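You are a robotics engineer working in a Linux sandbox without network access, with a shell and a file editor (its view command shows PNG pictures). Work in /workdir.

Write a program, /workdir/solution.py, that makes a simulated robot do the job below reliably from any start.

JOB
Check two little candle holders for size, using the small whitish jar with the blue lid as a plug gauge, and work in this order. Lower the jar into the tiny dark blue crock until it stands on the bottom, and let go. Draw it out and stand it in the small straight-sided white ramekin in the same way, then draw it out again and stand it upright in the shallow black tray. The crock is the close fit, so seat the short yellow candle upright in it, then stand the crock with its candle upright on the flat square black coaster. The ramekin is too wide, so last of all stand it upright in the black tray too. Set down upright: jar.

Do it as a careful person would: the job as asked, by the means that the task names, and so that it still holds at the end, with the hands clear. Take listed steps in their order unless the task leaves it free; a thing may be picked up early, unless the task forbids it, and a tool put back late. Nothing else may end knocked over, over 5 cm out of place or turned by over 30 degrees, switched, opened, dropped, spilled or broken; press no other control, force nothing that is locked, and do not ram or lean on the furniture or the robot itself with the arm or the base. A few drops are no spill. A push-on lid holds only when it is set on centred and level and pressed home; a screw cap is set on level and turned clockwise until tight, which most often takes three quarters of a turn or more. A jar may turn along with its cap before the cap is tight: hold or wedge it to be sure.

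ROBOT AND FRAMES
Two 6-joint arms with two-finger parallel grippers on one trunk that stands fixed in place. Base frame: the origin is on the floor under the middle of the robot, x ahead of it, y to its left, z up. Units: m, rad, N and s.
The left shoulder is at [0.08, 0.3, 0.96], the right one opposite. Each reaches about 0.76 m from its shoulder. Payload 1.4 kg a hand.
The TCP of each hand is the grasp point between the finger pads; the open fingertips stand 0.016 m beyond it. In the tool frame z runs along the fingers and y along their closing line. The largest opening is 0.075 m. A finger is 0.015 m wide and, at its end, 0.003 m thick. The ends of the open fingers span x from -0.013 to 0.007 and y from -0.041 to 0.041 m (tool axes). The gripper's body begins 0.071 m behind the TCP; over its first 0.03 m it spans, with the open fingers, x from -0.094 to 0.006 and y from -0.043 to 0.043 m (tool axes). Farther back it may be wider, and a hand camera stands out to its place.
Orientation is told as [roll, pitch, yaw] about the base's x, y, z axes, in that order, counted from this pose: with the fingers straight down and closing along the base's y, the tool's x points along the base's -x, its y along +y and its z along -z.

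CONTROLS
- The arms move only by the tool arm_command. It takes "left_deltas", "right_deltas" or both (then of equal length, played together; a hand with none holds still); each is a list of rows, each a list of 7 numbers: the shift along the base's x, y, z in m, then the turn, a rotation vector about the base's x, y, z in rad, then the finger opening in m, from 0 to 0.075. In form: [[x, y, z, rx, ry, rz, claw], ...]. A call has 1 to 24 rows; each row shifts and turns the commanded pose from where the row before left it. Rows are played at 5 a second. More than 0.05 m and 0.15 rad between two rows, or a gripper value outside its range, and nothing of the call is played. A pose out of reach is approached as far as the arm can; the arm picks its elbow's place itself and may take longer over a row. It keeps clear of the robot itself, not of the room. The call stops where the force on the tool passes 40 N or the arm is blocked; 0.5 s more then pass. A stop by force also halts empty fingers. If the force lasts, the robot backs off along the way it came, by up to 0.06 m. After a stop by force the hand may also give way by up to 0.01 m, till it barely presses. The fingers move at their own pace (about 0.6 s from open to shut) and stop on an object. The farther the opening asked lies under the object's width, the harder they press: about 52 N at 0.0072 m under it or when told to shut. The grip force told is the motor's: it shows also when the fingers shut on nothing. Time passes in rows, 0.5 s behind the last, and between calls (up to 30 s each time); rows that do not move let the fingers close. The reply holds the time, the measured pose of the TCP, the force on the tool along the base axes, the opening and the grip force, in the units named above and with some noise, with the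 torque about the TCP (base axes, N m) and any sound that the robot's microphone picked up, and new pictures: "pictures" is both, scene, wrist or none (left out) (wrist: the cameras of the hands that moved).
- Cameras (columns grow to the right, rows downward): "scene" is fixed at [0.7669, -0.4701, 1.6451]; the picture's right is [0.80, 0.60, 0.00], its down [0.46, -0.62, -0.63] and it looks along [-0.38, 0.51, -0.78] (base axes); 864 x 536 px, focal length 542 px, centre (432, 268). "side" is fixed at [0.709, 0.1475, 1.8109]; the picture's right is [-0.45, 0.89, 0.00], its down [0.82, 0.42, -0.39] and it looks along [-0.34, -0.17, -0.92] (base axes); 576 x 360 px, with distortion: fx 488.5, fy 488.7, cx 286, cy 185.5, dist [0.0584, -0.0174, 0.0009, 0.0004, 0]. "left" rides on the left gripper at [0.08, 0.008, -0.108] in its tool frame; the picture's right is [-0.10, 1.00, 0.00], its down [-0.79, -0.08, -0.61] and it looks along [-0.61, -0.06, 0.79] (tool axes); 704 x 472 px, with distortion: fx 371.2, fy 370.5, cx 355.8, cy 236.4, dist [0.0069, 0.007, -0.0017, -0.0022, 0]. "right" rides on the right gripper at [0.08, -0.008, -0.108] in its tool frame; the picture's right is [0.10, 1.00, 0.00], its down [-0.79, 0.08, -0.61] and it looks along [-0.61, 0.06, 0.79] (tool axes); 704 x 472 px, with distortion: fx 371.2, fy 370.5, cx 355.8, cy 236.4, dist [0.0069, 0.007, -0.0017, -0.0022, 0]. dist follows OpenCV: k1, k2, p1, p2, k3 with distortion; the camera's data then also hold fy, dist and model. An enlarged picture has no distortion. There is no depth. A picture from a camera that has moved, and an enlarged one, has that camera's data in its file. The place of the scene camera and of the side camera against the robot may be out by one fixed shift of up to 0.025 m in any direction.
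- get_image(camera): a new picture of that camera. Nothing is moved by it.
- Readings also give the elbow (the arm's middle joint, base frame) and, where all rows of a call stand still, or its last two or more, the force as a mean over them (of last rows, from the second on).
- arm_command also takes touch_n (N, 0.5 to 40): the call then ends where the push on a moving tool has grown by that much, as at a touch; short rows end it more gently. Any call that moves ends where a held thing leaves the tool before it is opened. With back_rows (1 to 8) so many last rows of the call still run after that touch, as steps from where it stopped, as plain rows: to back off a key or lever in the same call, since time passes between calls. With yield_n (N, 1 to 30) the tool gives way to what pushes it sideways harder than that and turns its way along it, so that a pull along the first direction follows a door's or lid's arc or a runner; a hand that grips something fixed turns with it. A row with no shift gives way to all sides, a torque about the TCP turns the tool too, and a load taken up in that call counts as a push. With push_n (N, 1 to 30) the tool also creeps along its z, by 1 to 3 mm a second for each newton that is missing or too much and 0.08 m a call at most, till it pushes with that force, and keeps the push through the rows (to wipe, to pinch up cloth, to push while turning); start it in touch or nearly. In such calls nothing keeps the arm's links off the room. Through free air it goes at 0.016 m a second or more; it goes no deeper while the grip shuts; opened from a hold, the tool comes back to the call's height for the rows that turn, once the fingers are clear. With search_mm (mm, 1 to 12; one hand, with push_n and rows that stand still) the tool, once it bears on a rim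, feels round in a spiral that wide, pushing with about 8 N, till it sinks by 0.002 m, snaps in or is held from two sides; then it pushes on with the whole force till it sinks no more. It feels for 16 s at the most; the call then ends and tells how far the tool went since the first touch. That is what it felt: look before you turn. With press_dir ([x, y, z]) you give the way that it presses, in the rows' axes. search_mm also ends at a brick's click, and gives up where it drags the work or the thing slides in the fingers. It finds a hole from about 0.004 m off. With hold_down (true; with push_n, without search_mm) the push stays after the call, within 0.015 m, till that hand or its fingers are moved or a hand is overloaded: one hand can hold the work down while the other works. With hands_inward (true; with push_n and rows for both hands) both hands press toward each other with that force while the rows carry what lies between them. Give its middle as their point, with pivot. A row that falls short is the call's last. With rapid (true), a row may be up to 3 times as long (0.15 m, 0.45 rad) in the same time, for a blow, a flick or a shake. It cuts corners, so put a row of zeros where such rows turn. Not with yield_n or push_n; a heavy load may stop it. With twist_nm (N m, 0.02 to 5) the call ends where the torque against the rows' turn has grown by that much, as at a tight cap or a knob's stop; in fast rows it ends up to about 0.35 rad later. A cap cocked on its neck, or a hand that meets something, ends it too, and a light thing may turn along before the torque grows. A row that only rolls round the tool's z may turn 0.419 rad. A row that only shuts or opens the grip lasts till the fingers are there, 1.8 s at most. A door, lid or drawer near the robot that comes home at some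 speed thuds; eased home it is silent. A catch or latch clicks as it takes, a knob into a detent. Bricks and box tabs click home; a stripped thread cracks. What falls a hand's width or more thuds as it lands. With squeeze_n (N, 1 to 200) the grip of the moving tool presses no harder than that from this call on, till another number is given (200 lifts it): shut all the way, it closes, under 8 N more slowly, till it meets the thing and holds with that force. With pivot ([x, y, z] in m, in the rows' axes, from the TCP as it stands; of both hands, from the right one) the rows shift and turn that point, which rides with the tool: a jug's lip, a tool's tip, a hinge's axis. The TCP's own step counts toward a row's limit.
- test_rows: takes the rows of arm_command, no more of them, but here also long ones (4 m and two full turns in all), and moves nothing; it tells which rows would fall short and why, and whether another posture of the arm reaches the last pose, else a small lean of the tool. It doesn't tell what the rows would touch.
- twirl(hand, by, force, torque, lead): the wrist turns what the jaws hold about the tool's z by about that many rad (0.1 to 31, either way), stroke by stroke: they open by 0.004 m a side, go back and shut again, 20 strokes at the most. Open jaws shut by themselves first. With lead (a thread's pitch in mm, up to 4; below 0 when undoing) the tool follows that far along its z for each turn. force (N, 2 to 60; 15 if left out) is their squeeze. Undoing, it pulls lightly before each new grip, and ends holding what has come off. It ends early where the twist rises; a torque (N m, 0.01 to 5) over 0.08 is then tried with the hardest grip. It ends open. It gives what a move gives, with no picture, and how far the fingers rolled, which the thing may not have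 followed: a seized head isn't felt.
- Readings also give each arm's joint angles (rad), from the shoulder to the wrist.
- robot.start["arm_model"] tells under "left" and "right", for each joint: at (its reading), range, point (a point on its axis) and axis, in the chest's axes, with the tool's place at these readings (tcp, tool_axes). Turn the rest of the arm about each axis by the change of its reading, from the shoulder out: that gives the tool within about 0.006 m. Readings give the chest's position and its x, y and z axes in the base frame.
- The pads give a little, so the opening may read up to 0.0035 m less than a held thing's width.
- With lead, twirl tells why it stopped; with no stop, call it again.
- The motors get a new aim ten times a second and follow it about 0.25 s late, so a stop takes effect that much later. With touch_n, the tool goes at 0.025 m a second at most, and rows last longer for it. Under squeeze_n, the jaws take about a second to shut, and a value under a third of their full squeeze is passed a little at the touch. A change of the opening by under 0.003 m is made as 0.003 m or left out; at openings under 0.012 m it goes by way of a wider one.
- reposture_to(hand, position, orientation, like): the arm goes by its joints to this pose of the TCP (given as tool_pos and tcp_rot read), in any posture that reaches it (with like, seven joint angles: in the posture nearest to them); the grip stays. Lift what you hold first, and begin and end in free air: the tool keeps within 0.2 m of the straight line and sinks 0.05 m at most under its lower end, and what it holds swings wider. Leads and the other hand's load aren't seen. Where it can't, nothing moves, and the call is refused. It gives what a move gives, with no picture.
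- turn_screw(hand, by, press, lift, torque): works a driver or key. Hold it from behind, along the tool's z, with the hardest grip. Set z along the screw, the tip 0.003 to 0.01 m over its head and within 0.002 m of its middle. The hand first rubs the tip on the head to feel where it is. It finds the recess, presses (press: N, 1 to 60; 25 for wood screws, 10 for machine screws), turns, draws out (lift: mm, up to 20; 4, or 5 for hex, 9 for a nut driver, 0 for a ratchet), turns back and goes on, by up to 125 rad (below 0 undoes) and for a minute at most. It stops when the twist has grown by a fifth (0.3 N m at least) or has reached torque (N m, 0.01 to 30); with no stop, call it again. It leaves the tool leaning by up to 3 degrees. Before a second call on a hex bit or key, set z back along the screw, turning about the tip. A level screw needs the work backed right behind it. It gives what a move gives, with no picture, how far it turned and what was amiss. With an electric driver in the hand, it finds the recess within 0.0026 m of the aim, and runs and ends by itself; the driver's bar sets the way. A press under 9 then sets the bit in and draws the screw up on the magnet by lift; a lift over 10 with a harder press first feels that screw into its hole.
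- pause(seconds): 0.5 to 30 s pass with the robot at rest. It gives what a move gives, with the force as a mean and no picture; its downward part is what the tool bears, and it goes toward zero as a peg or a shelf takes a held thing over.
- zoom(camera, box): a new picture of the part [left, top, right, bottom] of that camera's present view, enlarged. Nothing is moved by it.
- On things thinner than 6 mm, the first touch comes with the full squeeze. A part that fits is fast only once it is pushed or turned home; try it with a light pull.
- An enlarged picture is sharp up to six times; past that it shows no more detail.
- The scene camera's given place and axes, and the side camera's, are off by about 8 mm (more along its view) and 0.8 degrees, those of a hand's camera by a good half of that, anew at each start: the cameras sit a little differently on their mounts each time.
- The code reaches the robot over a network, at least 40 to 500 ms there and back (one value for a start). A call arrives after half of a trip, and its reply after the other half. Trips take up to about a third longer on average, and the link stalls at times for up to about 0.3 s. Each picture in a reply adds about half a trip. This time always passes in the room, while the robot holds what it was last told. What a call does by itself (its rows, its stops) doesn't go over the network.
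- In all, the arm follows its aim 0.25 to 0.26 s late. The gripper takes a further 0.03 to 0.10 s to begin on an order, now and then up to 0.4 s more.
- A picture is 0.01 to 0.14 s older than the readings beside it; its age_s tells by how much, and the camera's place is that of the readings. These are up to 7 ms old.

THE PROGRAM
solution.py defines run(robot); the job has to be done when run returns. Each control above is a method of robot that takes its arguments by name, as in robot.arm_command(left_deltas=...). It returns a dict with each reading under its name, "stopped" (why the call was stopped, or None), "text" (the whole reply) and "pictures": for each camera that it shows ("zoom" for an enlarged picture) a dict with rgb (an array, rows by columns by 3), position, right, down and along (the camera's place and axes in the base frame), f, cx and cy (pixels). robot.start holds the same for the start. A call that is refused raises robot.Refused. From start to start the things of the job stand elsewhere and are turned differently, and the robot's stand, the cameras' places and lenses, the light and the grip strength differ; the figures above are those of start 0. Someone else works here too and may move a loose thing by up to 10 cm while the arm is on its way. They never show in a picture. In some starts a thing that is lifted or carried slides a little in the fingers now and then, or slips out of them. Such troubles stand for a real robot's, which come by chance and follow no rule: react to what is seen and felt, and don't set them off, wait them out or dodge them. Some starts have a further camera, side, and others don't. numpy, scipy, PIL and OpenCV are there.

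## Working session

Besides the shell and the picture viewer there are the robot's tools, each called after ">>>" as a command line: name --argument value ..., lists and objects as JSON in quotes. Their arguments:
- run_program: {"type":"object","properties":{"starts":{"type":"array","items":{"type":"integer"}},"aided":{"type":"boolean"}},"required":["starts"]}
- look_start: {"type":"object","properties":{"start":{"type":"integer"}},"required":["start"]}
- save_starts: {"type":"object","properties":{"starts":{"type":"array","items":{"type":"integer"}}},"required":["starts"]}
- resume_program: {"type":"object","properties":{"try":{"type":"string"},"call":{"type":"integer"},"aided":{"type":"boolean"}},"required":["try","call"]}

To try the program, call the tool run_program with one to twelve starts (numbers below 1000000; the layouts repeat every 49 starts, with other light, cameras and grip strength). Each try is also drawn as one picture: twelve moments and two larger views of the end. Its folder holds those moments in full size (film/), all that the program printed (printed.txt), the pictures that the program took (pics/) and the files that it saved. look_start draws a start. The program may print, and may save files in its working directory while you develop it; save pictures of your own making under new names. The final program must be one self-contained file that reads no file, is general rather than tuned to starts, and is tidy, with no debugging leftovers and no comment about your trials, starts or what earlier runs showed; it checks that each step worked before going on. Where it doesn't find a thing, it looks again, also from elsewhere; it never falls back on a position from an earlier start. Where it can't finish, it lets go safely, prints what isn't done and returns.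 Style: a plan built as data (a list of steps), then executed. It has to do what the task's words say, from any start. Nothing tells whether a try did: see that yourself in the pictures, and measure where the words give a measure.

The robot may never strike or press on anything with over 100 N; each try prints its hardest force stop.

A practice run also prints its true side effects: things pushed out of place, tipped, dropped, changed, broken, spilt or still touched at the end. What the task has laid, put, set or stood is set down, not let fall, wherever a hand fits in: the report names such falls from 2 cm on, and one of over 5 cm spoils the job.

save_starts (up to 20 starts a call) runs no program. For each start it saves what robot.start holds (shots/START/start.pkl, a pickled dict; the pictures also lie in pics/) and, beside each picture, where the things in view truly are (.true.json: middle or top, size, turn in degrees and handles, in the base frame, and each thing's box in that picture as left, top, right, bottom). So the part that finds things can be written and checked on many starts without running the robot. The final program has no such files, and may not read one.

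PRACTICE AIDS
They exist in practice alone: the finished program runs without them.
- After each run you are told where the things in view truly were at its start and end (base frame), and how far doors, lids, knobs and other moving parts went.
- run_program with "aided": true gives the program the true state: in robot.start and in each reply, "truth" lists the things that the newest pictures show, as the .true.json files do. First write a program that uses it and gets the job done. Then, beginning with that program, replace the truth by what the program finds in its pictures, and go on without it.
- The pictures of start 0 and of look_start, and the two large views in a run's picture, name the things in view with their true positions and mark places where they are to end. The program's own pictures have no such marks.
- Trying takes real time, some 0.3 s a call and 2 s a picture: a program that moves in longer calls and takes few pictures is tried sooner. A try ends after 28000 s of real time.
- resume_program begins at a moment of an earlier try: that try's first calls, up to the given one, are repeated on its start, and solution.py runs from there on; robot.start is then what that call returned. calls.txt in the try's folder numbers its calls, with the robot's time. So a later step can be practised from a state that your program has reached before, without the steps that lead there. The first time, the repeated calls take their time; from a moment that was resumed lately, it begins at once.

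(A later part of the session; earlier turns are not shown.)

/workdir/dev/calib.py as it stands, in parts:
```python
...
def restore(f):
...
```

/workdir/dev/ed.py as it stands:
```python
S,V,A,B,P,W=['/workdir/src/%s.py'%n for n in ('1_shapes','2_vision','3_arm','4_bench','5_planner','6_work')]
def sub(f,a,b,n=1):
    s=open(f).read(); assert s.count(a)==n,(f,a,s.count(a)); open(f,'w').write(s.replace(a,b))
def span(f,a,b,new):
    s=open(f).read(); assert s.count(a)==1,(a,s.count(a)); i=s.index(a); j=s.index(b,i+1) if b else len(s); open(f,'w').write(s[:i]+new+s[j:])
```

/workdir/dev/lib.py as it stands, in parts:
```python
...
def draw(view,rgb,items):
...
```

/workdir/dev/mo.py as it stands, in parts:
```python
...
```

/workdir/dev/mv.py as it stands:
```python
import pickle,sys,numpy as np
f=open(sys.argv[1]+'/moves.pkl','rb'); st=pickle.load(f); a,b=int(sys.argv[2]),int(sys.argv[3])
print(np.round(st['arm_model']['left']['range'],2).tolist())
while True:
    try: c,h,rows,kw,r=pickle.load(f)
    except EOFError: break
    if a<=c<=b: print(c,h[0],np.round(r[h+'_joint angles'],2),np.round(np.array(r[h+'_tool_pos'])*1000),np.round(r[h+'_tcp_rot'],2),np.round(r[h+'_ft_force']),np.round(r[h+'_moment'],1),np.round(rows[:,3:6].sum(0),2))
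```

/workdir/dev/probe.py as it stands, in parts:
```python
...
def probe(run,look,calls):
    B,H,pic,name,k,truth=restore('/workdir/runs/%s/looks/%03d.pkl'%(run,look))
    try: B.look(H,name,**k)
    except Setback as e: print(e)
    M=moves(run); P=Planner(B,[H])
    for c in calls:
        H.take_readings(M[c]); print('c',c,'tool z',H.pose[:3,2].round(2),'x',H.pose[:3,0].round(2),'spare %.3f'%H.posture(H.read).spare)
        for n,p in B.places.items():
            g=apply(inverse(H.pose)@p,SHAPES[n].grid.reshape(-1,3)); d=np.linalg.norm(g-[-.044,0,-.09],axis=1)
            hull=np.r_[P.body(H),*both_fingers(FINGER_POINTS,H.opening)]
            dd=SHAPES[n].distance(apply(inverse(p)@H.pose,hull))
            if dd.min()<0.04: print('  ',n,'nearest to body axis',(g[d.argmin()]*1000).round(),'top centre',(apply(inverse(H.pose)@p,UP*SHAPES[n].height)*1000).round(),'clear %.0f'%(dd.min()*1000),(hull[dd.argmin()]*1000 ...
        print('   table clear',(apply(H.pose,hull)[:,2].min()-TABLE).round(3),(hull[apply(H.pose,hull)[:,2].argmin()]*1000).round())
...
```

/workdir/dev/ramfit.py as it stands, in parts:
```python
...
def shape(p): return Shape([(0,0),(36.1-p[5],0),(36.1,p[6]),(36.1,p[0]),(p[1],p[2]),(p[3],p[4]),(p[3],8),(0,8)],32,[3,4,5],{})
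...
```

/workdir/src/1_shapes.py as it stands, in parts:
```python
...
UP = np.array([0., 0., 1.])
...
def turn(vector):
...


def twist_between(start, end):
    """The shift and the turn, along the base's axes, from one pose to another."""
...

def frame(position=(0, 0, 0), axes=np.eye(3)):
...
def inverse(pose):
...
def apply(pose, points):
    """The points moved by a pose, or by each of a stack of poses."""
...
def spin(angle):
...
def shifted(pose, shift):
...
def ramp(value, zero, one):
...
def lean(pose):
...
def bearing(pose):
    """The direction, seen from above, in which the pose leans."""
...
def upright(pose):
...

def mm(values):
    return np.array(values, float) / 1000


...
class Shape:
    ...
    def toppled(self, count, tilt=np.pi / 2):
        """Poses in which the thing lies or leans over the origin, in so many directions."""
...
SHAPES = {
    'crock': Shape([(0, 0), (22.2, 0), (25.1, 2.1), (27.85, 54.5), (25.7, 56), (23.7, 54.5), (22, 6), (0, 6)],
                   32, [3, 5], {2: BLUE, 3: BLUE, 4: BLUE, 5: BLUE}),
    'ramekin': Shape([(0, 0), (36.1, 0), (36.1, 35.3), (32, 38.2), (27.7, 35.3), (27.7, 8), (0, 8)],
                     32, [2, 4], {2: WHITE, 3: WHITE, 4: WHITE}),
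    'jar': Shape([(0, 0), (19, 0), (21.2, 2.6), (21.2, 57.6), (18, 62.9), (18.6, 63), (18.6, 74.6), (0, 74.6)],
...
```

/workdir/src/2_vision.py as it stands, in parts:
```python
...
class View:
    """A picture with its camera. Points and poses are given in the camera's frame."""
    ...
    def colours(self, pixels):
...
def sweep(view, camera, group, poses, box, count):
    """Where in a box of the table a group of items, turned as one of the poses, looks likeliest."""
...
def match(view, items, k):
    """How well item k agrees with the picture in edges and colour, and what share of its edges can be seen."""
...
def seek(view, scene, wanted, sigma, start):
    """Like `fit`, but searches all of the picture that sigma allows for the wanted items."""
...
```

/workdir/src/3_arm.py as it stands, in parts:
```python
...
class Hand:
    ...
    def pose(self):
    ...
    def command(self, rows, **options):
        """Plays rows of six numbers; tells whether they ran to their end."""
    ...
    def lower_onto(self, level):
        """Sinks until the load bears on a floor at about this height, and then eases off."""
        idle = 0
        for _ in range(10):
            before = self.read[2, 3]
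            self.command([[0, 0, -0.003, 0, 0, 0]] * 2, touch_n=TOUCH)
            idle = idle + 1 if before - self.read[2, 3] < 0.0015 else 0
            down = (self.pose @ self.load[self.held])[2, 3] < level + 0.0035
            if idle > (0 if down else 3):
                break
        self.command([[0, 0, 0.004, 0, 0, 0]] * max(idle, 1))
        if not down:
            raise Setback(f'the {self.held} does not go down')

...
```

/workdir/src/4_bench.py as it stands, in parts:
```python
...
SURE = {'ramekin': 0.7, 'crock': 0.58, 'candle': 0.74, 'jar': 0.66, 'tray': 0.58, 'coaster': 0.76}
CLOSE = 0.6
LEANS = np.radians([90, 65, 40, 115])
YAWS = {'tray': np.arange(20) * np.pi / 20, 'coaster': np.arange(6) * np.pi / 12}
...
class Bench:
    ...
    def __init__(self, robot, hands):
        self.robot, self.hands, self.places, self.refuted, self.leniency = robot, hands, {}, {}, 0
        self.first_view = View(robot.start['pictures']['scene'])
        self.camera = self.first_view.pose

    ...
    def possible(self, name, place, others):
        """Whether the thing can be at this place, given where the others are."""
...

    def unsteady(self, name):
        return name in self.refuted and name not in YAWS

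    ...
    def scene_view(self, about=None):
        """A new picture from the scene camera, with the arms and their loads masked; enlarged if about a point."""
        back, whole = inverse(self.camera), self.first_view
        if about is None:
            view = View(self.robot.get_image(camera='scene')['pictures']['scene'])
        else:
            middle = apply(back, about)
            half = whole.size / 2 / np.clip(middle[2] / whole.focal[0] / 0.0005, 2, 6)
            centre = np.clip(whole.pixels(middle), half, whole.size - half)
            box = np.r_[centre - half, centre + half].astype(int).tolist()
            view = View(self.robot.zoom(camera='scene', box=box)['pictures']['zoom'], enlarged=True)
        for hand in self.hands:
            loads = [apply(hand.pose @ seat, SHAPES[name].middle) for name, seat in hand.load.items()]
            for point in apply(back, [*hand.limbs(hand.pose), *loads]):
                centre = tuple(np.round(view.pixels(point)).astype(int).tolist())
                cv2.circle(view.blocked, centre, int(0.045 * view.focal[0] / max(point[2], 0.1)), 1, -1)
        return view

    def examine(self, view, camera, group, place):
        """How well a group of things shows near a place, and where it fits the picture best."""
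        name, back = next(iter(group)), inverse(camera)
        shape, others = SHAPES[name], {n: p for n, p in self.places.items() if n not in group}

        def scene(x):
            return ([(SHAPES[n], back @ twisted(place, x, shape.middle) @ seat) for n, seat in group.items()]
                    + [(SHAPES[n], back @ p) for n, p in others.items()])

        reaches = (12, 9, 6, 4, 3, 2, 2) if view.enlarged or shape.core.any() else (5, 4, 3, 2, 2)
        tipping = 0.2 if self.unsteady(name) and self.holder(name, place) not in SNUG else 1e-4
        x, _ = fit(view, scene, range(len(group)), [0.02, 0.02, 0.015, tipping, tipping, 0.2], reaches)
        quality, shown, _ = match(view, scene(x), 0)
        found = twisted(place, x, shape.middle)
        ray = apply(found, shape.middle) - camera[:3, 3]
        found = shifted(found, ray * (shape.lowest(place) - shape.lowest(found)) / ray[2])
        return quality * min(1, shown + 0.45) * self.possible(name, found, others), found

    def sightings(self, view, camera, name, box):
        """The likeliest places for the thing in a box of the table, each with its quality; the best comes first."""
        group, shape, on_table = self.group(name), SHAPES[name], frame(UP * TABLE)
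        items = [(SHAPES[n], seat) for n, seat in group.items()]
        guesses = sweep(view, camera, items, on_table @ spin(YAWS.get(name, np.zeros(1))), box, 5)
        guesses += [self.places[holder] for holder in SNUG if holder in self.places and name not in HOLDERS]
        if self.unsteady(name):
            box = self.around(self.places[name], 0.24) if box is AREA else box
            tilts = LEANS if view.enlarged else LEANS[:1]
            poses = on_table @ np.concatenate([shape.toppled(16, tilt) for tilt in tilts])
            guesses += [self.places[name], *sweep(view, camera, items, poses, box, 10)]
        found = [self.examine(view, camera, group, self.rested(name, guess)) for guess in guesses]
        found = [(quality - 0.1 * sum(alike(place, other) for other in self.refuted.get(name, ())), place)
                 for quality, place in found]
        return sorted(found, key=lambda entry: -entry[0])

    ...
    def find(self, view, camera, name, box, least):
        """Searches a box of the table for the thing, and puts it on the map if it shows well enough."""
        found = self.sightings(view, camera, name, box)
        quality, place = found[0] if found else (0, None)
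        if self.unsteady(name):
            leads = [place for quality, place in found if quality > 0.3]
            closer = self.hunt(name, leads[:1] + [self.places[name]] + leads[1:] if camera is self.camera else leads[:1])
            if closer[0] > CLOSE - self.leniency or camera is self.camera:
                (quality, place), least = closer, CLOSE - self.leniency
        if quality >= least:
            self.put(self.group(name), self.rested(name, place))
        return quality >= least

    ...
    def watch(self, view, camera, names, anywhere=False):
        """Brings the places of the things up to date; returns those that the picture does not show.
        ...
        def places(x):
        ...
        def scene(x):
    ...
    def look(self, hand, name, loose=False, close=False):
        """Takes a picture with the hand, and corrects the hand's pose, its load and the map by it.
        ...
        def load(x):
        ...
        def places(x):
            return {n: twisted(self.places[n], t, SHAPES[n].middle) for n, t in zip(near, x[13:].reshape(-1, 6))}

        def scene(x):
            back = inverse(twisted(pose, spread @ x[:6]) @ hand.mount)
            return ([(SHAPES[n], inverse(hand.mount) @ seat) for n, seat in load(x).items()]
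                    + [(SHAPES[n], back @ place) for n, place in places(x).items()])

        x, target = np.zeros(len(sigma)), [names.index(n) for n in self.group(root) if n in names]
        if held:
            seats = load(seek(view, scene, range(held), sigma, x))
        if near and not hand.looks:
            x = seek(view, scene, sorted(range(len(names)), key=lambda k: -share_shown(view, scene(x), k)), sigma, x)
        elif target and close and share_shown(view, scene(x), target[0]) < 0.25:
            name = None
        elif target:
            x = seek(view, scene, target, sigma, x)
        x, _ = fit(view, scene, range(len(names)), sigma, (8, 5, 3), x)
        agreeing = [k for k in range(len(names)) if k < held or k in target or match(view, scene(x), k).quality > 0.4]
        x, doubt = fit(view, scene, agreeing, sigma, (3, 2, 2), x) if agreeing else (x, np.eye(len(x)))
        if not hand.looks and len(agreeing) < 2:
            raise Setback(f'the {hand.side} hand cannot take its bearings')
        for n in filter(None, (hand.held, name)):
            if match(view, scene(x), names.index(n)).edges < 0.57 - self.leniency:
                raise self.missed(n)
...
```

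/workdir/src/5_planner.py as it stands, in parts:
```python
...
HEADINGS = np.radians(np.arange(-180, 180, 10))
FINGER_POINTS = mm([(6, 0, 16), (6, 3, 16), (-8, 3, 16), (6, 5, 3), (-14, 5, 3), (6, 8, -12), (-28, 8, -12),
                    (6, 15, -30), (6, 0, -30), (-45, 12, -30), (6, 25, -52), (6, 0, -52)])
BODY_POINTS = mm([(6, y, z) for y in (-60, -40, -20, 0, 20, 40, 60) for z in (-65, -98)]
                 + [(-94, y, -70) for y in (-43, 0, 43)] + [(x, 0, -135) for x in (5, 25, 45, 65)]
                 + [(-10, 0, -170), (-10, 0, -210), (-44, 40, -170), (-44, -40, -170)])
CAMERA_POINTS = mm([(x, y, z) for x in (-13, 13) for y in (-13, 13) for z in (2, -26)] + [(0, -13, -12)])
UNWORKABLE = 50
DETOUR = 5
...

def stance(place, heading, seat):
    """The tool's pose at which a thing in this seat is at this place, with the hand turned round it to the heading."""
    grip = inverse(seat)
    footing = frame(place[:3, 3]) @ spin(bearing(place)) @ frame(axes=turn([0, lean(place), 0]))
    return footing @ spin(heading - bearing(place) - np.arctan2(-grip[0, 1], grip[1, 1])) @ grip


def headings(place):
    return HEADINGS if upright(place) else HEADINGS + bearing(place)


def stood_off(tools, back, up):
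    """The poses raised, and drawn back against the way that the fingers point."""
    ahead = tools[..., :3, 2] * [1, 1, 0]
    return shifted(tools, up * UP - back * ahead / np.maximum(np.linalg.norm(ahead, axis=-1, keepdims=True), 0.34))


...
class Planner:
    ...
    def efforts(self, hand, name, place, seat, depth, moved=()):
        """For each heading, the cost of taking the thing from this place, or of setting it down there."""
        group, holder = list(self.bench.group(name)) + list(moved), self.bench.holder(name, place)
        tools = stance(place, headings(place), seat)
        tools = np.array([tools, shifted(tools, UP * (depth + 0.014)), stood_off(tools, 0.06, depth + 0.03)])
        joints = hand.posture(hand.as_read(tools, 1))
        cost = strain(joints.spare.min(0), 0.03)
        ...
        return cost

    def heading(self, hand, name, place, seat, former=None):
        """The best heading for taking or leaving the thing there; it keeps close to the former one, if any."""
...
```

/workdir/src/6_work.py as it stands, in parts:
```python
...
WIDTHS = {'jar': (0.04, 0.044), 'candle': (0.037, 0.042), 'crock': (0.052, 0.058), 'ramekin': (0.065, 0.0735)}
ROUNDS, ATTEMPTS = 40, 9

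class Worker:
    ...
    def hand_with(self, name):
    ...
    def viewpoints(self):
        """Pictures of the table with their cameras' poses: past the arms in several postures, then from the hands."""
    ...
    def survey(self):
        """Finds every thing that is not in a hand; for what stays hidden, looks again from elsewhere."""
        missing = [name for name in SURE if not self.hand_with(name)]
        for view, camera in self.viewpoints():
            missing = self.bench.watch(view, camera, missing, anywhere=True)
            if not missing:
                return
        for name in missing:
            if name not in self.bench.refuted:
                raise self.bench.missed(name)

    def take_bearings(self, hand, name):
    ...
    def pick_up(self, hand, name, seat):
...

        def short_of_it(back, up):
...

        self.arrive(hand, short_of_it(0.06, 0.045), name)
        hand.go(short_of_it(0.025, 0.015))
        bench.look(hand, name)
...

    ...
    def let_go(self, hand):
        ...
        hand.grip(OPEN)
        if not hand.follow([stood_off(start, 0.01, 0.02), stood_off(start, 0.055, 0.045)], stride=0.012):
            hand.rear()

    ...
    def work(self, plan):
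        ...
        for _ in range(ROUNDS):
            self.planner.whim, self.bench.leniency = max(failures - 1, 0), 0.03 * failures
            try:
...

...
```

```bash
cd /workdir/dev; python probe.py 029_start55 15 138 139 141;python probe.py 029_start55 16 143 147;  python probe.py 029_start55 29 257 258 260; cd ..; R=runs/029_start55/looks; python dev/mo.py /tmp/a.jpg 3 0.66 $R/015.jpg $R/016.jpg $R/017.jpg $R/018.jpg $R/019.jpg $R/029.jpg; python dev/mv.py runs/029_start55 255 261
```

```text
c 138 tool z [ 0.34  0.03 -0.94] x [-0.79  0.55 -0.27] spare 0.040
   candle nearest to body axis [ -1. -38.  19.] top centre [ 10. -54.  12.] clear 0 [  6. -40.  16.]
   jar nearest to body axis [-22.   6.   2.] top centre [-34.   9.  16.] clear 14 [-8. 40. 16.]
   table clear 0.05 [  6. -40.  16.]
c 139 tool z [ 0.34  0.03 -0.94] x [-0.79  0.55 -0.27] spare 0.040
   candle nearest to body axis [ -0. -39.  19.] top centre [ 11. -54.  12.] clear 1 [  6. -40.  16.]
   jar nearest to body axis [-22.   5.   2.] top centre [-33.   9.  16.] clear 14 [-8. 40. 16.]
   table clear 0.05 [  6. -40.  16.]
c 141 tool z [ 0.34  0.03 -0.94] x [-0.79  0.55 -0.27] spare 0.040
   candle nearest to body axis [  1. -41.  17.] top centre [ 13. -56.  10.] clear -0 [  6. -40.  16.]
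   jar nearest to body axis [-20.   3.   1.] top centre [-32.   7.  15.] clear 15 [-8. 40. 16.]
   table clear 0.049 [  6. -40.  16.]
c 143 tool z [ 0.32  0.03 -0.95] x [-0.8   0.55 -0.25] spare 0.041
   crock nearest to body axis [-37.  -9.  -1.] top centre [-59.  -0.   7.] clear 30 [-28. -45. -12.]
   candle nearest to body axis [  9. -45. -14.] top centre [ 21. -60. -20.] clear 2 [  6. -45. -12.]
   jar nearest to body axis [-14.  -1. -30.] top centre [-25.   2. -16.] clear 14 [ 6. 37. 16.]
   table clear 0.023 [  6. -40.  16.]
c 147 tool z [ 0.32  0.04 -0.95] x [-0.8   0.55 -0.25] spare 0.038
   crock nearest to body axis [-32. -13.   4.] top centre [-54.  -4.  12.] clear 27 [ -8. -40.  16.]
   candle nearest to body axis [ 14. -48.  -9.] top centre [ 26. -64. -15.] clear 9 [  6. -45. -12.]
   jar nearest to body axis [ -8.  -4. -24.] top centre [-20.  -1. -10.] clear 15 [  6. -37.  16.]
   table clear 0.03 [  6. -40.  16.]
c 257 tool z [-0.   -0.64 -0.77] x [ 0.01 -0.77  0.64] spare 0.015
   tray nearest to body axis [-98. -48. -35.] top centre [-84. -48. -51.] clear 7 [-28. -45. -12.]
   jar nearest to body axis [-10.   3. -11.] top centre [-22.  -2.   2.] clear 15 [  6. -37.  16.]
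   table clear 0.022 [ -8. -40.  16.]
c 258 tool z [ 0.   -0.65 -0.76] x [-0.   -0.76  0.65] spare 0.013
   tray nearest to body axis [-46.  54. -18.] top centre [-91. -46. -57.] clear 11 [-45.  49. -30.]
   jar nearest to body axis [-17.  -5. -16.] top centre [-29.  -0.  -3.] clear 17 [  6. -37.  16.]
   table clear 0.022 [-8. 40. 16.]
c 260 tool z [ 0.   -0.65 -0.76] x [ 0.01 -0.76  0.65] spare 0.012
   tray nearest to body axis [-104.  -45.  -43.] top centre [-90. -45. -59.] clear 9 [-45.  49. -30.]
   jar nearest to body axis [-16.  -4. -18.] top centre [-28.   1.  -4.] clear 16 [ 6. 37. 16.]
   table clear 0.021 [ -8. -40.  16.]
[[-2.58, 3.02], [-1.54, 2.06], [0.0, 0.0], [0.03, 3.05], [-1.54, 1.54], [0.03, 3.11], [-2.06, 2.06]]
255 l [0.15 0.41 0.   1.88 0.79 0.88 1.78] [402. 107. 912.] [0.1  0.69 1.65] [ 2.  0. -1.] [-0.1 -0.  -0.1] [ 0.   -0.01 -0.  ]
257 l [0.21 0.41 0.   1.88 0.74 0.9  1.85] [403.  89. 909.] [0.09 0.67 1.64] [2. 2. 2.] [ 0.   0.1 -0.1] [ 0.03 -0.01 -0.  ]
258 l [0.23 0.41 0.   1.88 0.71 0.9  1.87] [405.  81. 909.] [0.07 0.68 1.62] [-0.  3.  6.] [ 0.2  0.2 -0. ] [ 0.02 -0.01 -0.  ]
259 l [0.22 0.42 0.   1.88 0.71 0.89 1.88] [406.  80. 908.] [0.09 0.69 1.64] [-5.  3.  9.] [ 0.3  0.3 -0.1] [0.03 0.01 0.  ]
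260 l [0.22 0.42 0.   1.88 0.71 0.89 1.88] [406.  80. 908.] [0.09 0.68 1.64] [-2.  3. 13.] [ 0.4  0.4 -0.1] [ 0.03 -0.   -0.  ]
261 l [0.25 0.42 0.   1.84 0.77 0.96 1.89] [405.  79. 907.] [0.09 0.61 1.63] [-2.  1. -0.] [ 0.  0. -0.] [0. 0. 0.]
```

View /tmp/a.jpg

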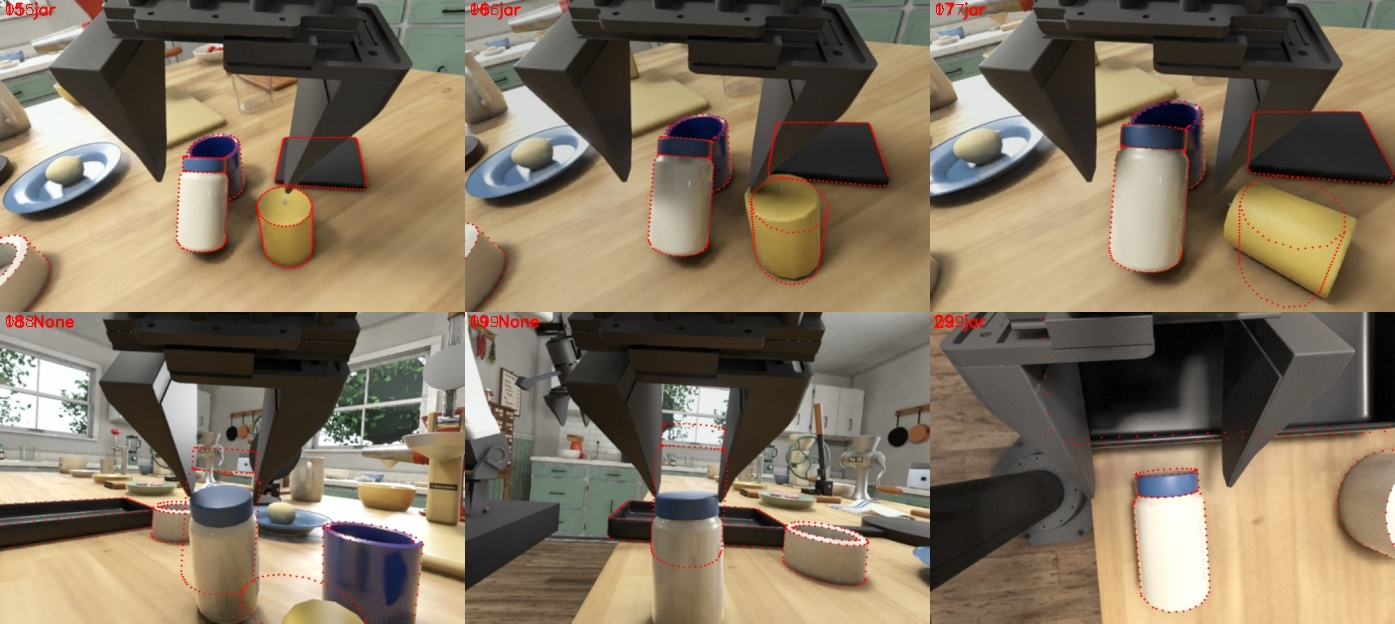

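```bash
cd /workdir; cat > /tmp/t.py <<'E'
import re,glob,numpy as np
rows=[]
for f in sorted(glob.glob('/workdir/runs/0[12]*/dbg.txt')):
    for l in open(f):
        m=re.match(r'L(\d+) c\d+ (\w) (\w+): (\w+) ([\d.]+)/([\d.]+).*slip\[(\S+) (\S+) (\S+)\]',l)
        if m: rows.append((f.split('/')[3],int(m[1]),m[4],float(m[5]),float(m[6]),np.array(m.groups()[6:],float),'FAIL' in l))
print(len(rows))
for n in 'jar','can','cro','ram':
    q=np.array([r[3] for r in rows if r[2]==n]); print(n,len(q),np.percentile(q,[0,1,3,10,50]).round(2))
for r in rows:
    if r[3]<0.5 or np.linalg.norm(r[5])>6 or r[6]: print(*r)
E
python /tmp/t.py
```

```text
878
jar 514 [0.03 0.66 0.71 0.76 0.84]
can 143 [0.27 0.48 0.8  0.85 0.92]
cro 120 [0.61 0.65 0.72 0.79 0.86]
ram 101 [0.21 0.29 0.34 0.41 0.63]
016_start14 44 ram 0.36 0.8 [ 0.1  0.3 -0.2] False
016_start14 45 ram 0.36 0.8 [ 0.1 -0.  -0.1] False
016_start14 46 ram 0.35 0.8 [ 0.  0. -0.] False
016_start15 44 ram 0.41 0.7 [ 0.2  0.4 -0.5] False
016_start15 45 ram 0.31 0.8 [-0.  -0.   0.1] False
016_start15 46 ram 0.29 0.8 [ 0. -0.  0.] False
016_start9 44 ram 0.38 0.8 [ 0.7  0.  -0.9] False
016_start9 45 ram 0.38 0.8 [ 0. -0. -0.] False
016_start9 46 ram 0.36 0.8 [ 0. -0.  0.] False
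021_start22 59 ram 0.67 0.7 [ 4.4 -0.1 -5.8] False
023_start27 49 can 0.28 0.6 [0. 0. 0.] True
023_start27 50 can 0.27 0.5 [0. 0. 0.] True
025_start26 26 jar 0.81 0.5 [ 6.2 -0.3 -2.4] False
025_start32 44 ram 0.44 0.8 [-0.  0. -0.] False
027_start23 45 ram 0.49 0.8 [ 0.4  0.1 -0.4] False
027_start23 46 ram 0.47 0.8 [ 0.   0.  -0.1] False
027_start23 47 ram 0.44 0.8 [-0.1 -0.   0.1] False
027_start31 57 jar 0.82 0.9 [0. 0. 0.] True
027_start31 66 jar 0.85 0.7 [0. 0. 0.] True
027_start31 67 jar 0.84 0.7 [ 7.9 -0.3  3. ] False
027_start31 74 jar 0.82 0.8 [0. 0. 0.] True
027_start31 79 jar 0.8 0.8 [0. 0. 0.] True
027_start31 87 jar 0.89 0.8 [0. 0. 0.] True
027_start31 88 jar 0.79 0.8 [0. 0. 0.] True
027_start31 93 jar 0.94 0.8 [0. 0. 0.] True
027_start33 45 ram 0.48 0.8 [ 0.  -0.  -0.1] False
027_start37 46 ram 0.46 0.8 [-0. -0.  0.] False
029_start55 18 jar 0.03 0.6 [0. 0. 0.] True
029_start55 19 jar 0.08 0.6 [-6.8 -0.9 -1.6] False
029_start56 18 ram 0.21 0.8 [0. 0. 0.] True
029_start56 19 ram 0.34 0.8 [0. 0. 0.] True
```

```bash
cd /workdir; sed -n '/^HUNT c117/,/^SETBACK c172/p' runs/029_start59/dbg.txt | grep -v '^  c1[3-5]' | cut -c1-190
```

```text
HUNT c117 jar 0.92 [545 28 902] [-1.00 0.09 0.01] true [543 15 901] 90
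W8 c117 unseen [] moved ['jar[-22 -31]'] maperr ram[-0 13] cro[2 12] can[-0 11] tra[6 13] coa[-3 11] jar[2 13] jar axis[-1.00 0.09 0.01] truetilt 90
MOVE left candle > None [475 150 880] tilt 30 effort 0.5 
  c118 t209 l n24 d[236.0 -248.3 -52.6] got[229.6 -245.3 -55.9] F[-2 3 -3] o74.5 g0 
  c119 t213 l n16 d[120.0 -165.9 -25.1] got[125.8 -166.4 -21.3] F[-7 2 -2] o74.5 g0 
W9 c120 unseen [] moved [] maperr ram[-0 13] cro[2 12] can[-0 11] tra[6 13] coa[-3 11] jar[2 13] jar axis[-1.00 0.09 0.01] truetilt 90
L16 c121 l candle: ram 0.97/0.9 cro 0.74/0.9 can 0.74/1.0 coa 0.96/0.3 jar 0.85/0.9 | jump[2.9 4.0 1.5][0.6 -0.2 -0.3] 0.4s 
  c122 t215 l n4 d[13.0 -29.9 -26.8] got[9.0 -28.4 -27.7] F[-6 2 -2] o74.5 g0 
  c123 t216 l n1 d[6.1 -6.9 -3.8] got[6.8 -7.6 -1.9] F[-1 1 1] o74.5 g0 
  c124 t217 l n1 d[-0.7 0.7 -1.9] got[-0.1 -0.8 -0.7] F[-3 2 -0] o74.5 g0 
  c125 t218 l n1 d[-0.6 1.5 -1.2] got[-0.4 1.1 -2.0] F[-5 1 -0] o74.5 g0 
SETBACK c126 the candle is not where it should be
L17 c126 l candle: ram 0.98/0.7 cro 0.77/0.9 can 0.00/1.0 coa 0.92/0.2 jar 0.90/0.8 | jump[-0.3 -0.3 0.1][0.0 -0.0 -0.1] z-0.1 lean0.0 0.4s FAIL the candle is not where it should be
  c127 t220 l n4 d[0.0 0.0 0.0] got[0.0 -0.1 0.0] F[-4 2 -1] o74.5 g0 
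  c128 t222 l n7 d[-28.2 48.2 44.3] got[-23.6 47.2 37.3] F[5 -2 1] o74.5 g0 
  c129 t227 l n24 d[-258.4 329.0 46.9] got[-260.4 329.1 47.6] F[2 -0 -3] o74.5 g0 
HUNT c132 candle 0.92 [448 134 905] [0.01 -0.01 1.00] true [444 119 905] 0
HUNT c133 jar 0.93 [545 28 901] [-1.00 0.09 0.01] true [543 15 901] 90
W10 c133 unseen [] moved ['candle[-81 50]', 'jar[2 0]'] maperr ram[1 13] cro[0 12] can[3 15] tra[6 13] coa[-2 10] jar[2 13] jar axis[-1.00 0.09 0.01] truetilt 90 candle axis[0.00 0.00 1.00] 
MOVE left jar > None [475 25 880] tilt -40 effort 3.5 
HUNT c137 candle 0.35 [456 111 908] [0.08 -0.92 0.38] true [444 119 905] 0
W11 c137 unseen ['candle'] moved [] maperr ram[1 13] cro[0 12] can[3 15] tra[6 13] coa[-2 10] jar[2 13] jar axis[-1.00 0.09 0.01] truetilt 90 candle axis[0.00 0.00 1.00] truetilt 0
L18 c138 l jar: ram 0.95/0.9 cro 0.71/0.7 can 0.72/0.4 jar 0.80/1.0 | jump[1.8 0.6 -2.0][0.4 0.4 -0.1] z21.5 lean89.5 0.3s 
L19 c141 l jar: ram 0.88/0.7 cro 0.79/0.7 jar 0.78/1.0 | jump[0.2 -2.6 -0.2][0.4 0.1 -0.0] z20.6 lean89.1 0.3s 
L20 c144 l jar: ram 0.88/0.7 cro 0.75/0.6 jar 0.76/1.0 | jump[0.2 -0.3 0.8][-0.0 0.0 0.0] z20.8 lean89.1 0.3s 
HUNT c154 candle 0.62 [448 133 905] [0.01 0.00 1.00] true [444 119 905] 0
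W12 c154 unseen [] moved ['candle[-0 -0]'] maperr ram[3 14] cro[-2 15] can[3 14] tra[6 13] coa[-2 10] candle axis[0.00 0.00 1.00] truetilt 0
L21 c155 l None: jar 0.80/0.7 ram 0.30/0.2 cro 0.20/0.8 can 0.94/1.0 tra 0.77/0.3 | jump[1.9 1.9 1.3][-0.0 -0.2 -0.5] slip[1.1 0.4 -0.3] lean4.3 0.3s 
L22 c159 l None: jar 0.82/0.7 cro 0.18/0.5 can 0.94/1.0 tra 0.68/0.1 | jump[-0.3 0.2 0.4][-0.1 -0.0 -0.1] slip[-0.0 -0.0 0.1] lean0.7 0.3s 
  c160 t283 l n1 d[-5.9 -3.8 -3.4] got[-5.6 -3.8 -1.0] F[4 -6 -1] o41.2 g31 
  c161 t284 l n1 d[-6.9 -3.3 -6.1] got[-6.4 -4.1 -1.4] F[2 -3 1] o41.2 g31 
  c162 t284 l n1 d[-0.5 0.8 -4.7] got[-0.3 1.1 -1.9] F[-2 4 -0] o41.2 g32 
  c163 t285 l n1 d[-0.1 -0.3 -2.8] got[-0.6 1.0 -3.5] F[-3 4 -1] o41.2 g31 
  c164 t286 l n1 d[0.5 -1.3 0.8] got[0.1 -1.0 -0.6] F[-3 6 -3] o41.2 g31 
L23 c165 l None: jar 0.77/0.7 cro 0.19/0.2 can 0.93/1.0 tra 0.88/0.1 | jump[-0.5 0.4 0.2][0.0 0.1 -0.1] slip[0.0 -0.0 -0.1] lean0.3 0.3s 
  c166 t288 l n2 d[1.0 -0.7 -5.9] got[2.1 -2.6 -1.5] F[1 -1 1] o41.2 g31 
  c167 t288 l n2 d[0.0 0.0 -6.0] got[0.0 0.1 -4.3] F[0 1 1] o41.2 g31 
  c168 t290 l n2 d[0.0 0.0 -6.0] got[1.5 0.2 -0.6] F[2 -4 4] o41.2 g31 
  c169 t290 l n2 d[0.0 0.0 -6.0] got[0.5 0.4 -0.4] F[0 -4 5] o41.2 g31 
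  c170 t292 l n2 d[0.0 0.0 -6.0] got[-0.1 0.3 -0.5] F[-0 -5 7] o41.2 g31 
  c171 t292 l n2 d[0.0 0.0 -6.0] got[-0.3 -0.2 -0.9] F[-0 -5 10] o41.2 g31 
  c172 t294 l n4 d[0.0 0.0 16.0] got[0.4 0.4 1.2] F[-3 3 1] o41.2 g31 
SETBACK c172 the jar does not go down
```

```bash
cd /workdir/dev; python probe.py 029_start59 23 166 168 171; ls ../runs/029_start55/film ../runs/029_start59/film | tr '\n' ' '; cat tl.py tp.py
```

```text
c 166 tool z [ 0.55  0.32 -0.77] x [0.67 0.39 0.63] spare 0.034
   table clear 0.044 [-8. 24. 16.]
c 168 tool z [ 0.56  0.32 -0.76] x [0.66 0.39 0.65] spare 0.034
   table clear 0.039 [ -8. -24.  16.]
c 171 tool z [ 0.59  0.33 -0.73] x [0.63 0.37 0.68] spare 0.034
   table clear 0.038 [ -8. -24.  16.]
../runs/029_start55/film: 00_0s.png 01_46s.png 02_78s.png 03_111s.png 04_152s.png 05_195s.png 06_238s.png 07_291s.png 08_361s.png 09_424s.png 10_484s.png 11_540s.png  ../runs/029_start59/film: 00_0s.png 01_33s.png 02_49s.png 03_80s.png 04_102s.png 05_119s.png 06_149s.png 07_182s.png 08_229s.png 09_302s.png 10_358s.png 11_402s.png from lib import *
import types,time,sys
rng=np.random.default_rng(int(sys.argv[1])+10)
ROOM=float(sys.argv[2]) if len(sys.argv)>2 else 0.002
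for i in range(int(sys.argv[1]),40,2):
    rb=types.SimpleNamespace(start=load(i)); H=[Hand(rb,h) for h in ('left','right')]; B=Bench(rb,H); v=View(rb.start['pictures']['scene']); B.places=start_truth(i); B.level_camera(v); pl=Planner(B,H); pl.find_table_spots(v); B.places=start_truth(i); out=[]; t=time.time()
    name=['jar','candle'][rng.integers(2)]; a,b=B.places[name][:3,3],B.places['crock'][:3,3]
    sh=SHAPES[name]
    while True:
        p=frame(a+(b-a)*rng.uniform()+np.r_[rng.normal(size=2)*0.04,0]); yaw=rng.integers(36); L=p@sh.toppled(36)[yaw]
        pts=apply(L,sh.grid.reshape(-1,3)); room=min(SHAPES[o].off_axis(apply(inverse(q),pts)).min()-SHAPES[o].rim for o,q in B.places.items() if o!=name)
        if ROOM<room<ROOM+0.02: break
    B.places[name]=L; B.refuted[name]=[]; fail=False
    for k in range(5):
        try: m=pl.next_move(Step(name,None))
        except Setback: fail=True; break
        g=pl.goal(m.holder,m.spot)@m.attitude
        z=inverse(m.grip.seat)[:3,2]; tilt=np.degrees(np.arctan2(z[0],-z[2]))
        a=pl.efforts(m.grip.hand,m.name,B.places[m.name],m.grip.seat,B.depth(m.name,B.places[m.name])).min(); b=pl.efforts(m.grip.hand,m.name,g,m.grip.seat,B.depth(m.name,g)).min()
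        out.append('%s%s>%s%.0f:%.0f,%.0f'%(m.grip.hand.side[0].upper(),m.name[:3],'up' if upright(g) else 'lie',tilt,a,b))
        B.put(B.group(m.name),g)
        if upright(g) and m.name==name: break
    near=min((SHAPES[o].off_axis(apply(inverse(q),pts)).min()-SHAPES[o].rim,o) for o,q in start_truth(i).items() if o!=name)
    print(i,name,np.round(p[:2,3],2),'near %s %.0f'%(near[1],near[0]*1000),'top toward',yaw*10,'%.0fs'%(time.time()-t),' '.join(out),'FAIL'*fail,flush=True)
from lib import *
import types,time,sys
for i in range(int(sys.argv[1]),40,2):
    rb=types.SimpleNamespace(start=load(i)); H=[Hand(rb,h) for h in ('left','right')]; B=Bench(rb,H); v=View(rb.start['pictures']['scene']); B.places=start_truth(i); B.level_camera(v); pl=Planner(B,H); pl.find_table_spots(v); B.places=start_truth(i); out=[]; t=time.time()
    for step in PLAN:
        for k in range(4):
            m=pl.next_move(step); g=pl.goal(m.holder,m.spot)
            tilt=np.degrees(lean(inverse(m.grip.seat)@frame(axes=DOWN)))
            a=pl.efforts(m.grip.hand,m.name,B.places[m.name],m.grip.seat,B.depth(m.name,B.places[m.name])).min(); b=pl.efforts(m.grip.hand,m.name,g,m.grip.seat,B.depth(m.name,g)).min()
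            out.append('%s%s>%s%.0f:%.0f,%.0f'%(m.grip.hand.side[0].upper(),m.name[:3],(m.holder or '___')[:3],tilt,a,b))
            B.put(B.group(m.name),g)
            if m.holder: break
    print(i,len(pl.table_spots),'%.0fs'%(time.time()-t),' '.join(out),flush=True)
```

```bash
cd /workdir/dev; cp -r ../src src_v7; cat > /tmp/e.py <<'E'
import sys; sys.path.insert(0,'/workdir/dev')
from ed import *
# hand's back
sub(P,"""(6, 15, -30), (6, 0, -30), (-45, 12, -30), (6, 25, -52), (6, 0, -52)])""",
      """(6, 15, -30), (6, 0, -30), (-60, 12, -30), (6, 25, -52), (6, 0, -52), (-94, 12, -50)])""")
sub(P,"""                 + [(-94, y, -70) for y in (-43, 0, 43)] + [(x, 0, -135) for x in (5, 25, 45, 65)]
                 + [(-10, 0, -170), (-10, 0, -210), (-44, 40, -170), (-44, -40, -170)])""",
"""                 + [(-94, y, z) for y in (-45, -15, 15, 45) for z in (-65, -98)]
                 + [(x, 0, -135) for x in (-80, 5, 25, 45, 65)]
                 + [(-80, 0, -170), (-10, 0, -170), (-10, 0, -210), (-44, 40, -170), (-44, -40, -170)])""")
# approach poses
sub(P,"""        tools = np.array([tools, shifted(tools, UP * (depth + 0.014)), stood_off(tools, 0.06, depth + 0.03)])""",
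"""        tools = np.array([stood_off(tools, *off) for off in ((0, 0), (0, depth + 0.014), NEAR_BY, (0.06, depth + 0.03))])""")
sub(P,"""UNWORKABLE = 50""","""IN_SIGHT, NEAR_BY = (0.06, 0.045), (0.025, 0.015)
UNWORKABLE = 50""")
sub(W,"short_of_it(0.06, 0.045)","short_of_it(*IN_SIGHT)")
sub(W,"short_of_it(0.025, 0.015)","short_of_it(*NEAR_BY)")
sub(W,"stood_off(start, 0.055, 0.045)","stood_off(start, *IN_SIGHT)")
# inverted
span(P,"def stance(place","def stood_off",'''def stance(place, heading, seat):
    """The tool's pose at which a thing in this seat is at this place, with the hand turned round it to the heading."""
    grip, way = inverse(seat), bearing(place)
    footing = frame(place[:3, 3]) @ spin(way) @ frame(axes=turn([0, lean(place), 0]))
    return footing @ spin(heading + (way if inverted(place) else -way) - np.arctan2(-grip[0, 1], grip[1, 1])) @ grip


def headings(place):
    return HEADINGS if upright(place) or inverted(place) else HEADINGS + bearing(place)


''')
sub(S,'''def mm(values):''','''def inverted(pose):
    return lean(pose) > np.pi - 0.35


def mm(values):''')
sub(B,"""            poses = on_table @ np.concatenate([shape.toppled(16, tilt) for tilt in tilts])
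            guesses += [self.places[name], *sweep(view, camera, items, poses, box, 10)]
""","""            poses = on_table @ np.concatenate([shape.toppled(16, tilt) for tilt in tilts])
            guesses += [self.places[name], *sweep(view, camera, items, poses, box, 10)]
            if name == 'jar':
                guesses += sweep(view, camera, items, on_table @ shape.toppled(1, np.pi), box, 3)
""")
# change test
sub(B,"""        self.first_view = View(robot.start['pictures']['scene'])""","""        self.first_view = self.last_view = View(robot.start['pictures']['scene'])""")
sub(B,"""            view = View(self.robot.get_image(camera='scene')['pictures']['scene'])""","""            view = self.last_view = View(self.robot.get_image(camera='scene')['pictures']['scene'])""")
sub(B,"""    def unsteady(self, name):""",'''    def novelty(self, name, place):
        """From 0 to 1, how far this place looks otherwise than at first; it has to if the thing has toppled there."""
        axis = np.outer(np.linspace(0.2, 1.8, 9), SHAPES[name].middle)
        pixels = self.first_view.pixels(apply(inverse(self.camera) @ place, axis))
        change = (self.last_view.colours(pixels) - self.first_view.colours(pixels)) * self.first_view.contrast
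        return ramp(ramp(np.linalg.norm(change, axis=1), 4, 10).mean(), 0.1, 0.4)

    def unsteady(self, name):''')
sub(B,"""        return quality * min(1, shown + 0.45) * self.possible(name, found, others), found""",
"""        credit = self.possible(name, found, others) * (1 if upright(found) else self.novelty(name, found))
        return quality * min(1, shown + 0.45) * credit, found""")
sub(B,"""            if closer[0] > CLOSE - self.leniency or camera is self.camera:
                (quality, place), least = closer, CLOSE - self.leniency
""","""            enough = least - SURE[name] + SURE_ENLARGED
            if closer[0] > enough or camera is self.camera:
                (quality, place), least = closer, enough
""")
sub(B,"CLOSE = 0.6\n","SURE_ENLARGED = 0.6\n")
# slides
sub(B,"""        if held:
            seats = load(seek(view, scene, range(held), sigma, x))
""","""        if held:
            tries = []
            for slide in SLIDES:
                tries.append(seek(view, scene, range(held), sigma, np.r_[x[:6], -slide * pose[2, :3], x[9:]]))
                if match(view, scene(tries[-1]), 0).edges > 0.8:
                    break
            seats = load(max(tries, key=lambda x: sum(match(view, scene(x), 0)[::2])))
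""")
sub(B,"LEANS =","SLIDES = mm([0, 8, 16, 24, 32])\nLEANS =")
# lower
sub(A,"""            down = (self.pose @ self.load[self.held])[2, 3] < level + 0.0035
            if idle > (0 if down else 3):
                break
        self.command([[0, 0, 0.004, 0, 0, 0]] * max(idle, 1))
        if not down:
""","""            above = (self.pose @ self.load[self.held])[2, 3] - level
            if idle > (0 if above < 0.0035 else 2):
                break
        self.command([[0, 0, 0.004, 0, 0, 0]] * max(idle, 1))
        if above > 0.007:
""")
# survey
sub(W,'''        """Finds every thing that is not in a hand; for what stays hidden, looks again from elsewhere."""
        missing = [name for name in SURE if not self.hand_with(name)]
        for view, camera in self.viewpoints():
            missing = self.bench.watch(view, camera, missing, anywhere=True)
''','''        """Finds every thing that is not in a hand; for what stays hidden, looks again from elsewhere.

        A loaded hand has to stay over the table, so then only what has gone astray is insisted on.
        """
        missing = [name for name in SURE if not self.hand_with(name)]
        for view, camera in self.viewpoints():
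            missing = self.bench.watch(view, camera, missing, anywhere=True)
            if any(hand.load for hand in self.hands):
                missing = [name for name in missing if name in self.bench.refuted]
''')
sub(W,"ROUNDS, ATTEMPTS = 40, 9","ROUNDS, ATTEMPTS = 50, 13")
sub(W,"self.planner.whim, self.bench.leniency = max(failures - 1, 0), 0.03 * failures","self.planner.whim, self.bench.leniency = np.clip(failures - 1, 0, 6), min(0.03 * failures, 0.18)")
E
python /tmp/e.py; cat > ts.py <<'E'
from calib import *
import time
for f in sys.argv[1:]:
    B,H,pic,name,k,truth=restore('/workdir/runs/%s/looks/%03d.pkl'%(f.split(':')[0],int(f.split(':')[1]))); old=dict(H.load); t=time.time(); B.leniency=0
    try: B.look(H,name,**k); r='ok'
    except Setback as e: r=str(e)
    view=H.last_view; back=inverse(H.pose@H.mount); items=[(SHAPES[n],inverse(H.mount)@s) for n,s in H.load.items()]+[(SHAPES[n],back@p) for n,p in B.places.items()]
    print(f,r,np.round(match(view,items,0),2),np.round(twist_between(old[H.held],H.load[H.held])*[1e3,1e3,1e3,57,57,57],1),'%.1fs'%(time.time()-t))
    cv2.imwrite('/tmp/s_%s.jpg'%f.replace(':','_'),draw(view,pic['rgb'],items[:1])[::-1,::-1])
E
python ts.py 029_start55:18 029_start55:19 029_start56:18 029_start56:19 023_start27:49 023_start27:50 021_start22:59 025_start26:26 016_start15:46 027_start23:47
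```

```text
029_start55:18 the jar is not where it should be [0.   0.61 0.21] [0. 0. 0. 0. 0. 0.] 1.0s
029_start55:19 the jar is not where it should be [0.   0.61 0.14] [0. 0. 0. 0. 0. 0.] 0.9s
029_start56:18 ok [0.72 0.94 0.89] [14.6  0.1 14.9  0.3 -0.1  0.5] 0.5s
029_start56:19 ok [0.91 0.94 0.91] [14.5  0.1 15.  -0.4 -0.5 -0.3] 0.4s
023_start27:49 the candle is not where it should be [0.1 0.6 0.1] [0. 0. 0. 0. 0. 0.] 0.6s
023_start27:50 the candle is not where it should be [0.13 0.6  0.13] [0. 0. 0. 0. 0. 0.] 0.6s
021_start22:59 ok [0.87 0.79 0.87] [ 1.6  0.   3.3  2.2 -0.1  1.9] 0.4s
025_start26:26 ok [0.8  0.54 0.8 ] [ 7.7 -1.5 -5.  -0.1  2.4 -1.1] 0.9s
016_start15:46 ok [0.45 0.74 0.86] [-0.2 -0.   0.8  1.5 -0.2  2.8] 0.4s
027_start23:47 ok [0.44 0.75 0.91] [-0.1 -0.   0.1 -0.1  0.   0. ] 0.4s
```

```bash
cd /workdir; python dev/mo.py /tmp/a.jpg 3 0.66 /tmp/s_029_start55_18.jpg /tmp/s_029_start55_19.jpg /tmp/s_029_start56_18.jpg /tmp/s_023_start27_49.jpg /tmp/s_023_start27_50.jpg /tmp/s_025_start26_26.jpg; sed -n '/^L47/,/^L50/p' runs/023_start27/dbg.txt | cut -c1-150 | tail -22
```

```text
  c308 t438 l n2 d[0.7 -0.9 15.0] got[-1.9 1.1 2.2] F[-2 1 -2] o35.9 g34 
  TEXT time_s: 438.0 | left_tool_pos: [0.5623, 0.2092, 0.9119] | left_tcp_rot: [0.011, -0.909, 1.194] | left_ft_force: [-1.9, 1.2, -2.0] | left_moment
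  c309 t439 l n2 d[2.6 -2.0 15.0] got[-0.1 0.3 6.0] F[2 -2 -1] o35.9 g34 
  TEXT time_s: 439.0 | left_tool_pos: [0.5622, 0.2095, 0.9179] | left_tcp_rot: [-0.007, -0.909, 1.21] | left_ft_force: [2.2, -1.6, -0.7] | left_moment
  c310 t440 l n1 d[2.7 -2.3 9.4] got[-0.6 -0.9 1.8] F[1 -1 -2] o35.9 g34 
  TEXT time_s: 439.9 | left_tool_pos: [0.5616, 0.2086, 0.9197] | left_tcp_rot: [-0.014, -0.909, 1.21] | left_ft_force: [1.0, -0.9, -2.0] | left_moment
  c311 t441 l n1 d[3.3 -1.4 7.6] got[0.4 0.8 2.4] F[-1 -0 -1] o35.9 g34 
  TEXT time_s: 440.7 | left_tool_pos: [0.562, 0.2094, 0.9221] | left_tcp_rot: [-0.016, -0.909, 1.213] | left_ft_force: [-0.7, -0.2, -1.4] | left_momen
  c312 t442 l n1 d[2.9 -2.2 5.2] got[0.0 0.4 0.5] F[7 -4 -1] o35.9 g34 
  TEXT time_s: 441.5 | left_tool_pos: [0.562, 0.2098, 0.9226] | left_tcp_rot: [-0.017, -0.909, 1.213] | left_ft_force: [7.3, -4.4, -0.8] | left_moment
  c313 t447 l n24 d[-26.1 -87.8 42.4] got[-26.8 -88.1 45.9] F[4 -2 -1] o35.9 g34 
  c314 t451 l n16 d[-24.2 -47.7 -38.5] got[-24.8 -46.1 -30.7] F[-9 2 -3] o35.9 g34 
W20 c315 unseen [] moved [] maperr ram[21 -10] cro[18 -8] tra[21 -12] coa[20 -10] jar[22 -7]
SETBACK c316 the candle is not where it should be
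L49 c316 l None: can 0.28/0.6 cro 0.34/1.0 coa 1.00/0.2 | jump[0.1 0.5 0.5][-0.1 -0.2 0.1] slip[0.0 0.0 0.0] lean89.9 0.2s FAIL the candle is not wher
  c317 t456 l n20 d[0.0 -0.0 0.0] got[3.1 -0.2 -3.7] F[4 -0 1] o35.9 g33 
W21 c318 unseen [] moved [] maperr ram[21 -10] cro[18 -8] tra[21 -12] coa[20 -10] jar[22 -7]
MOVE left candle > None [525 25 0] tilt 129 effort 19.4 LYING
  c319 t472 l n20 d[-0.7 -2.0 -8.1] got[-1.7 -4.1 0.1] F[-3 0 0] o35.9 g34 
W22 c320 unseen [] moved [] maperr ram[21 -10] cro[18 -8] tra[21 -12] coa[20 -10] jar[22 -7]
SETBACK c321 the candle is not where it should be
L50 c321 l None: can 0.27/0.5 cro 0.46/1.0 coa 0.20/0.2 | jump[-0.1 0.5 0.2][-0.2 -0.1 0.0] slip[0.0 0.0 0.0] lean89.5 0.2s FAIL the candle is not whe
```

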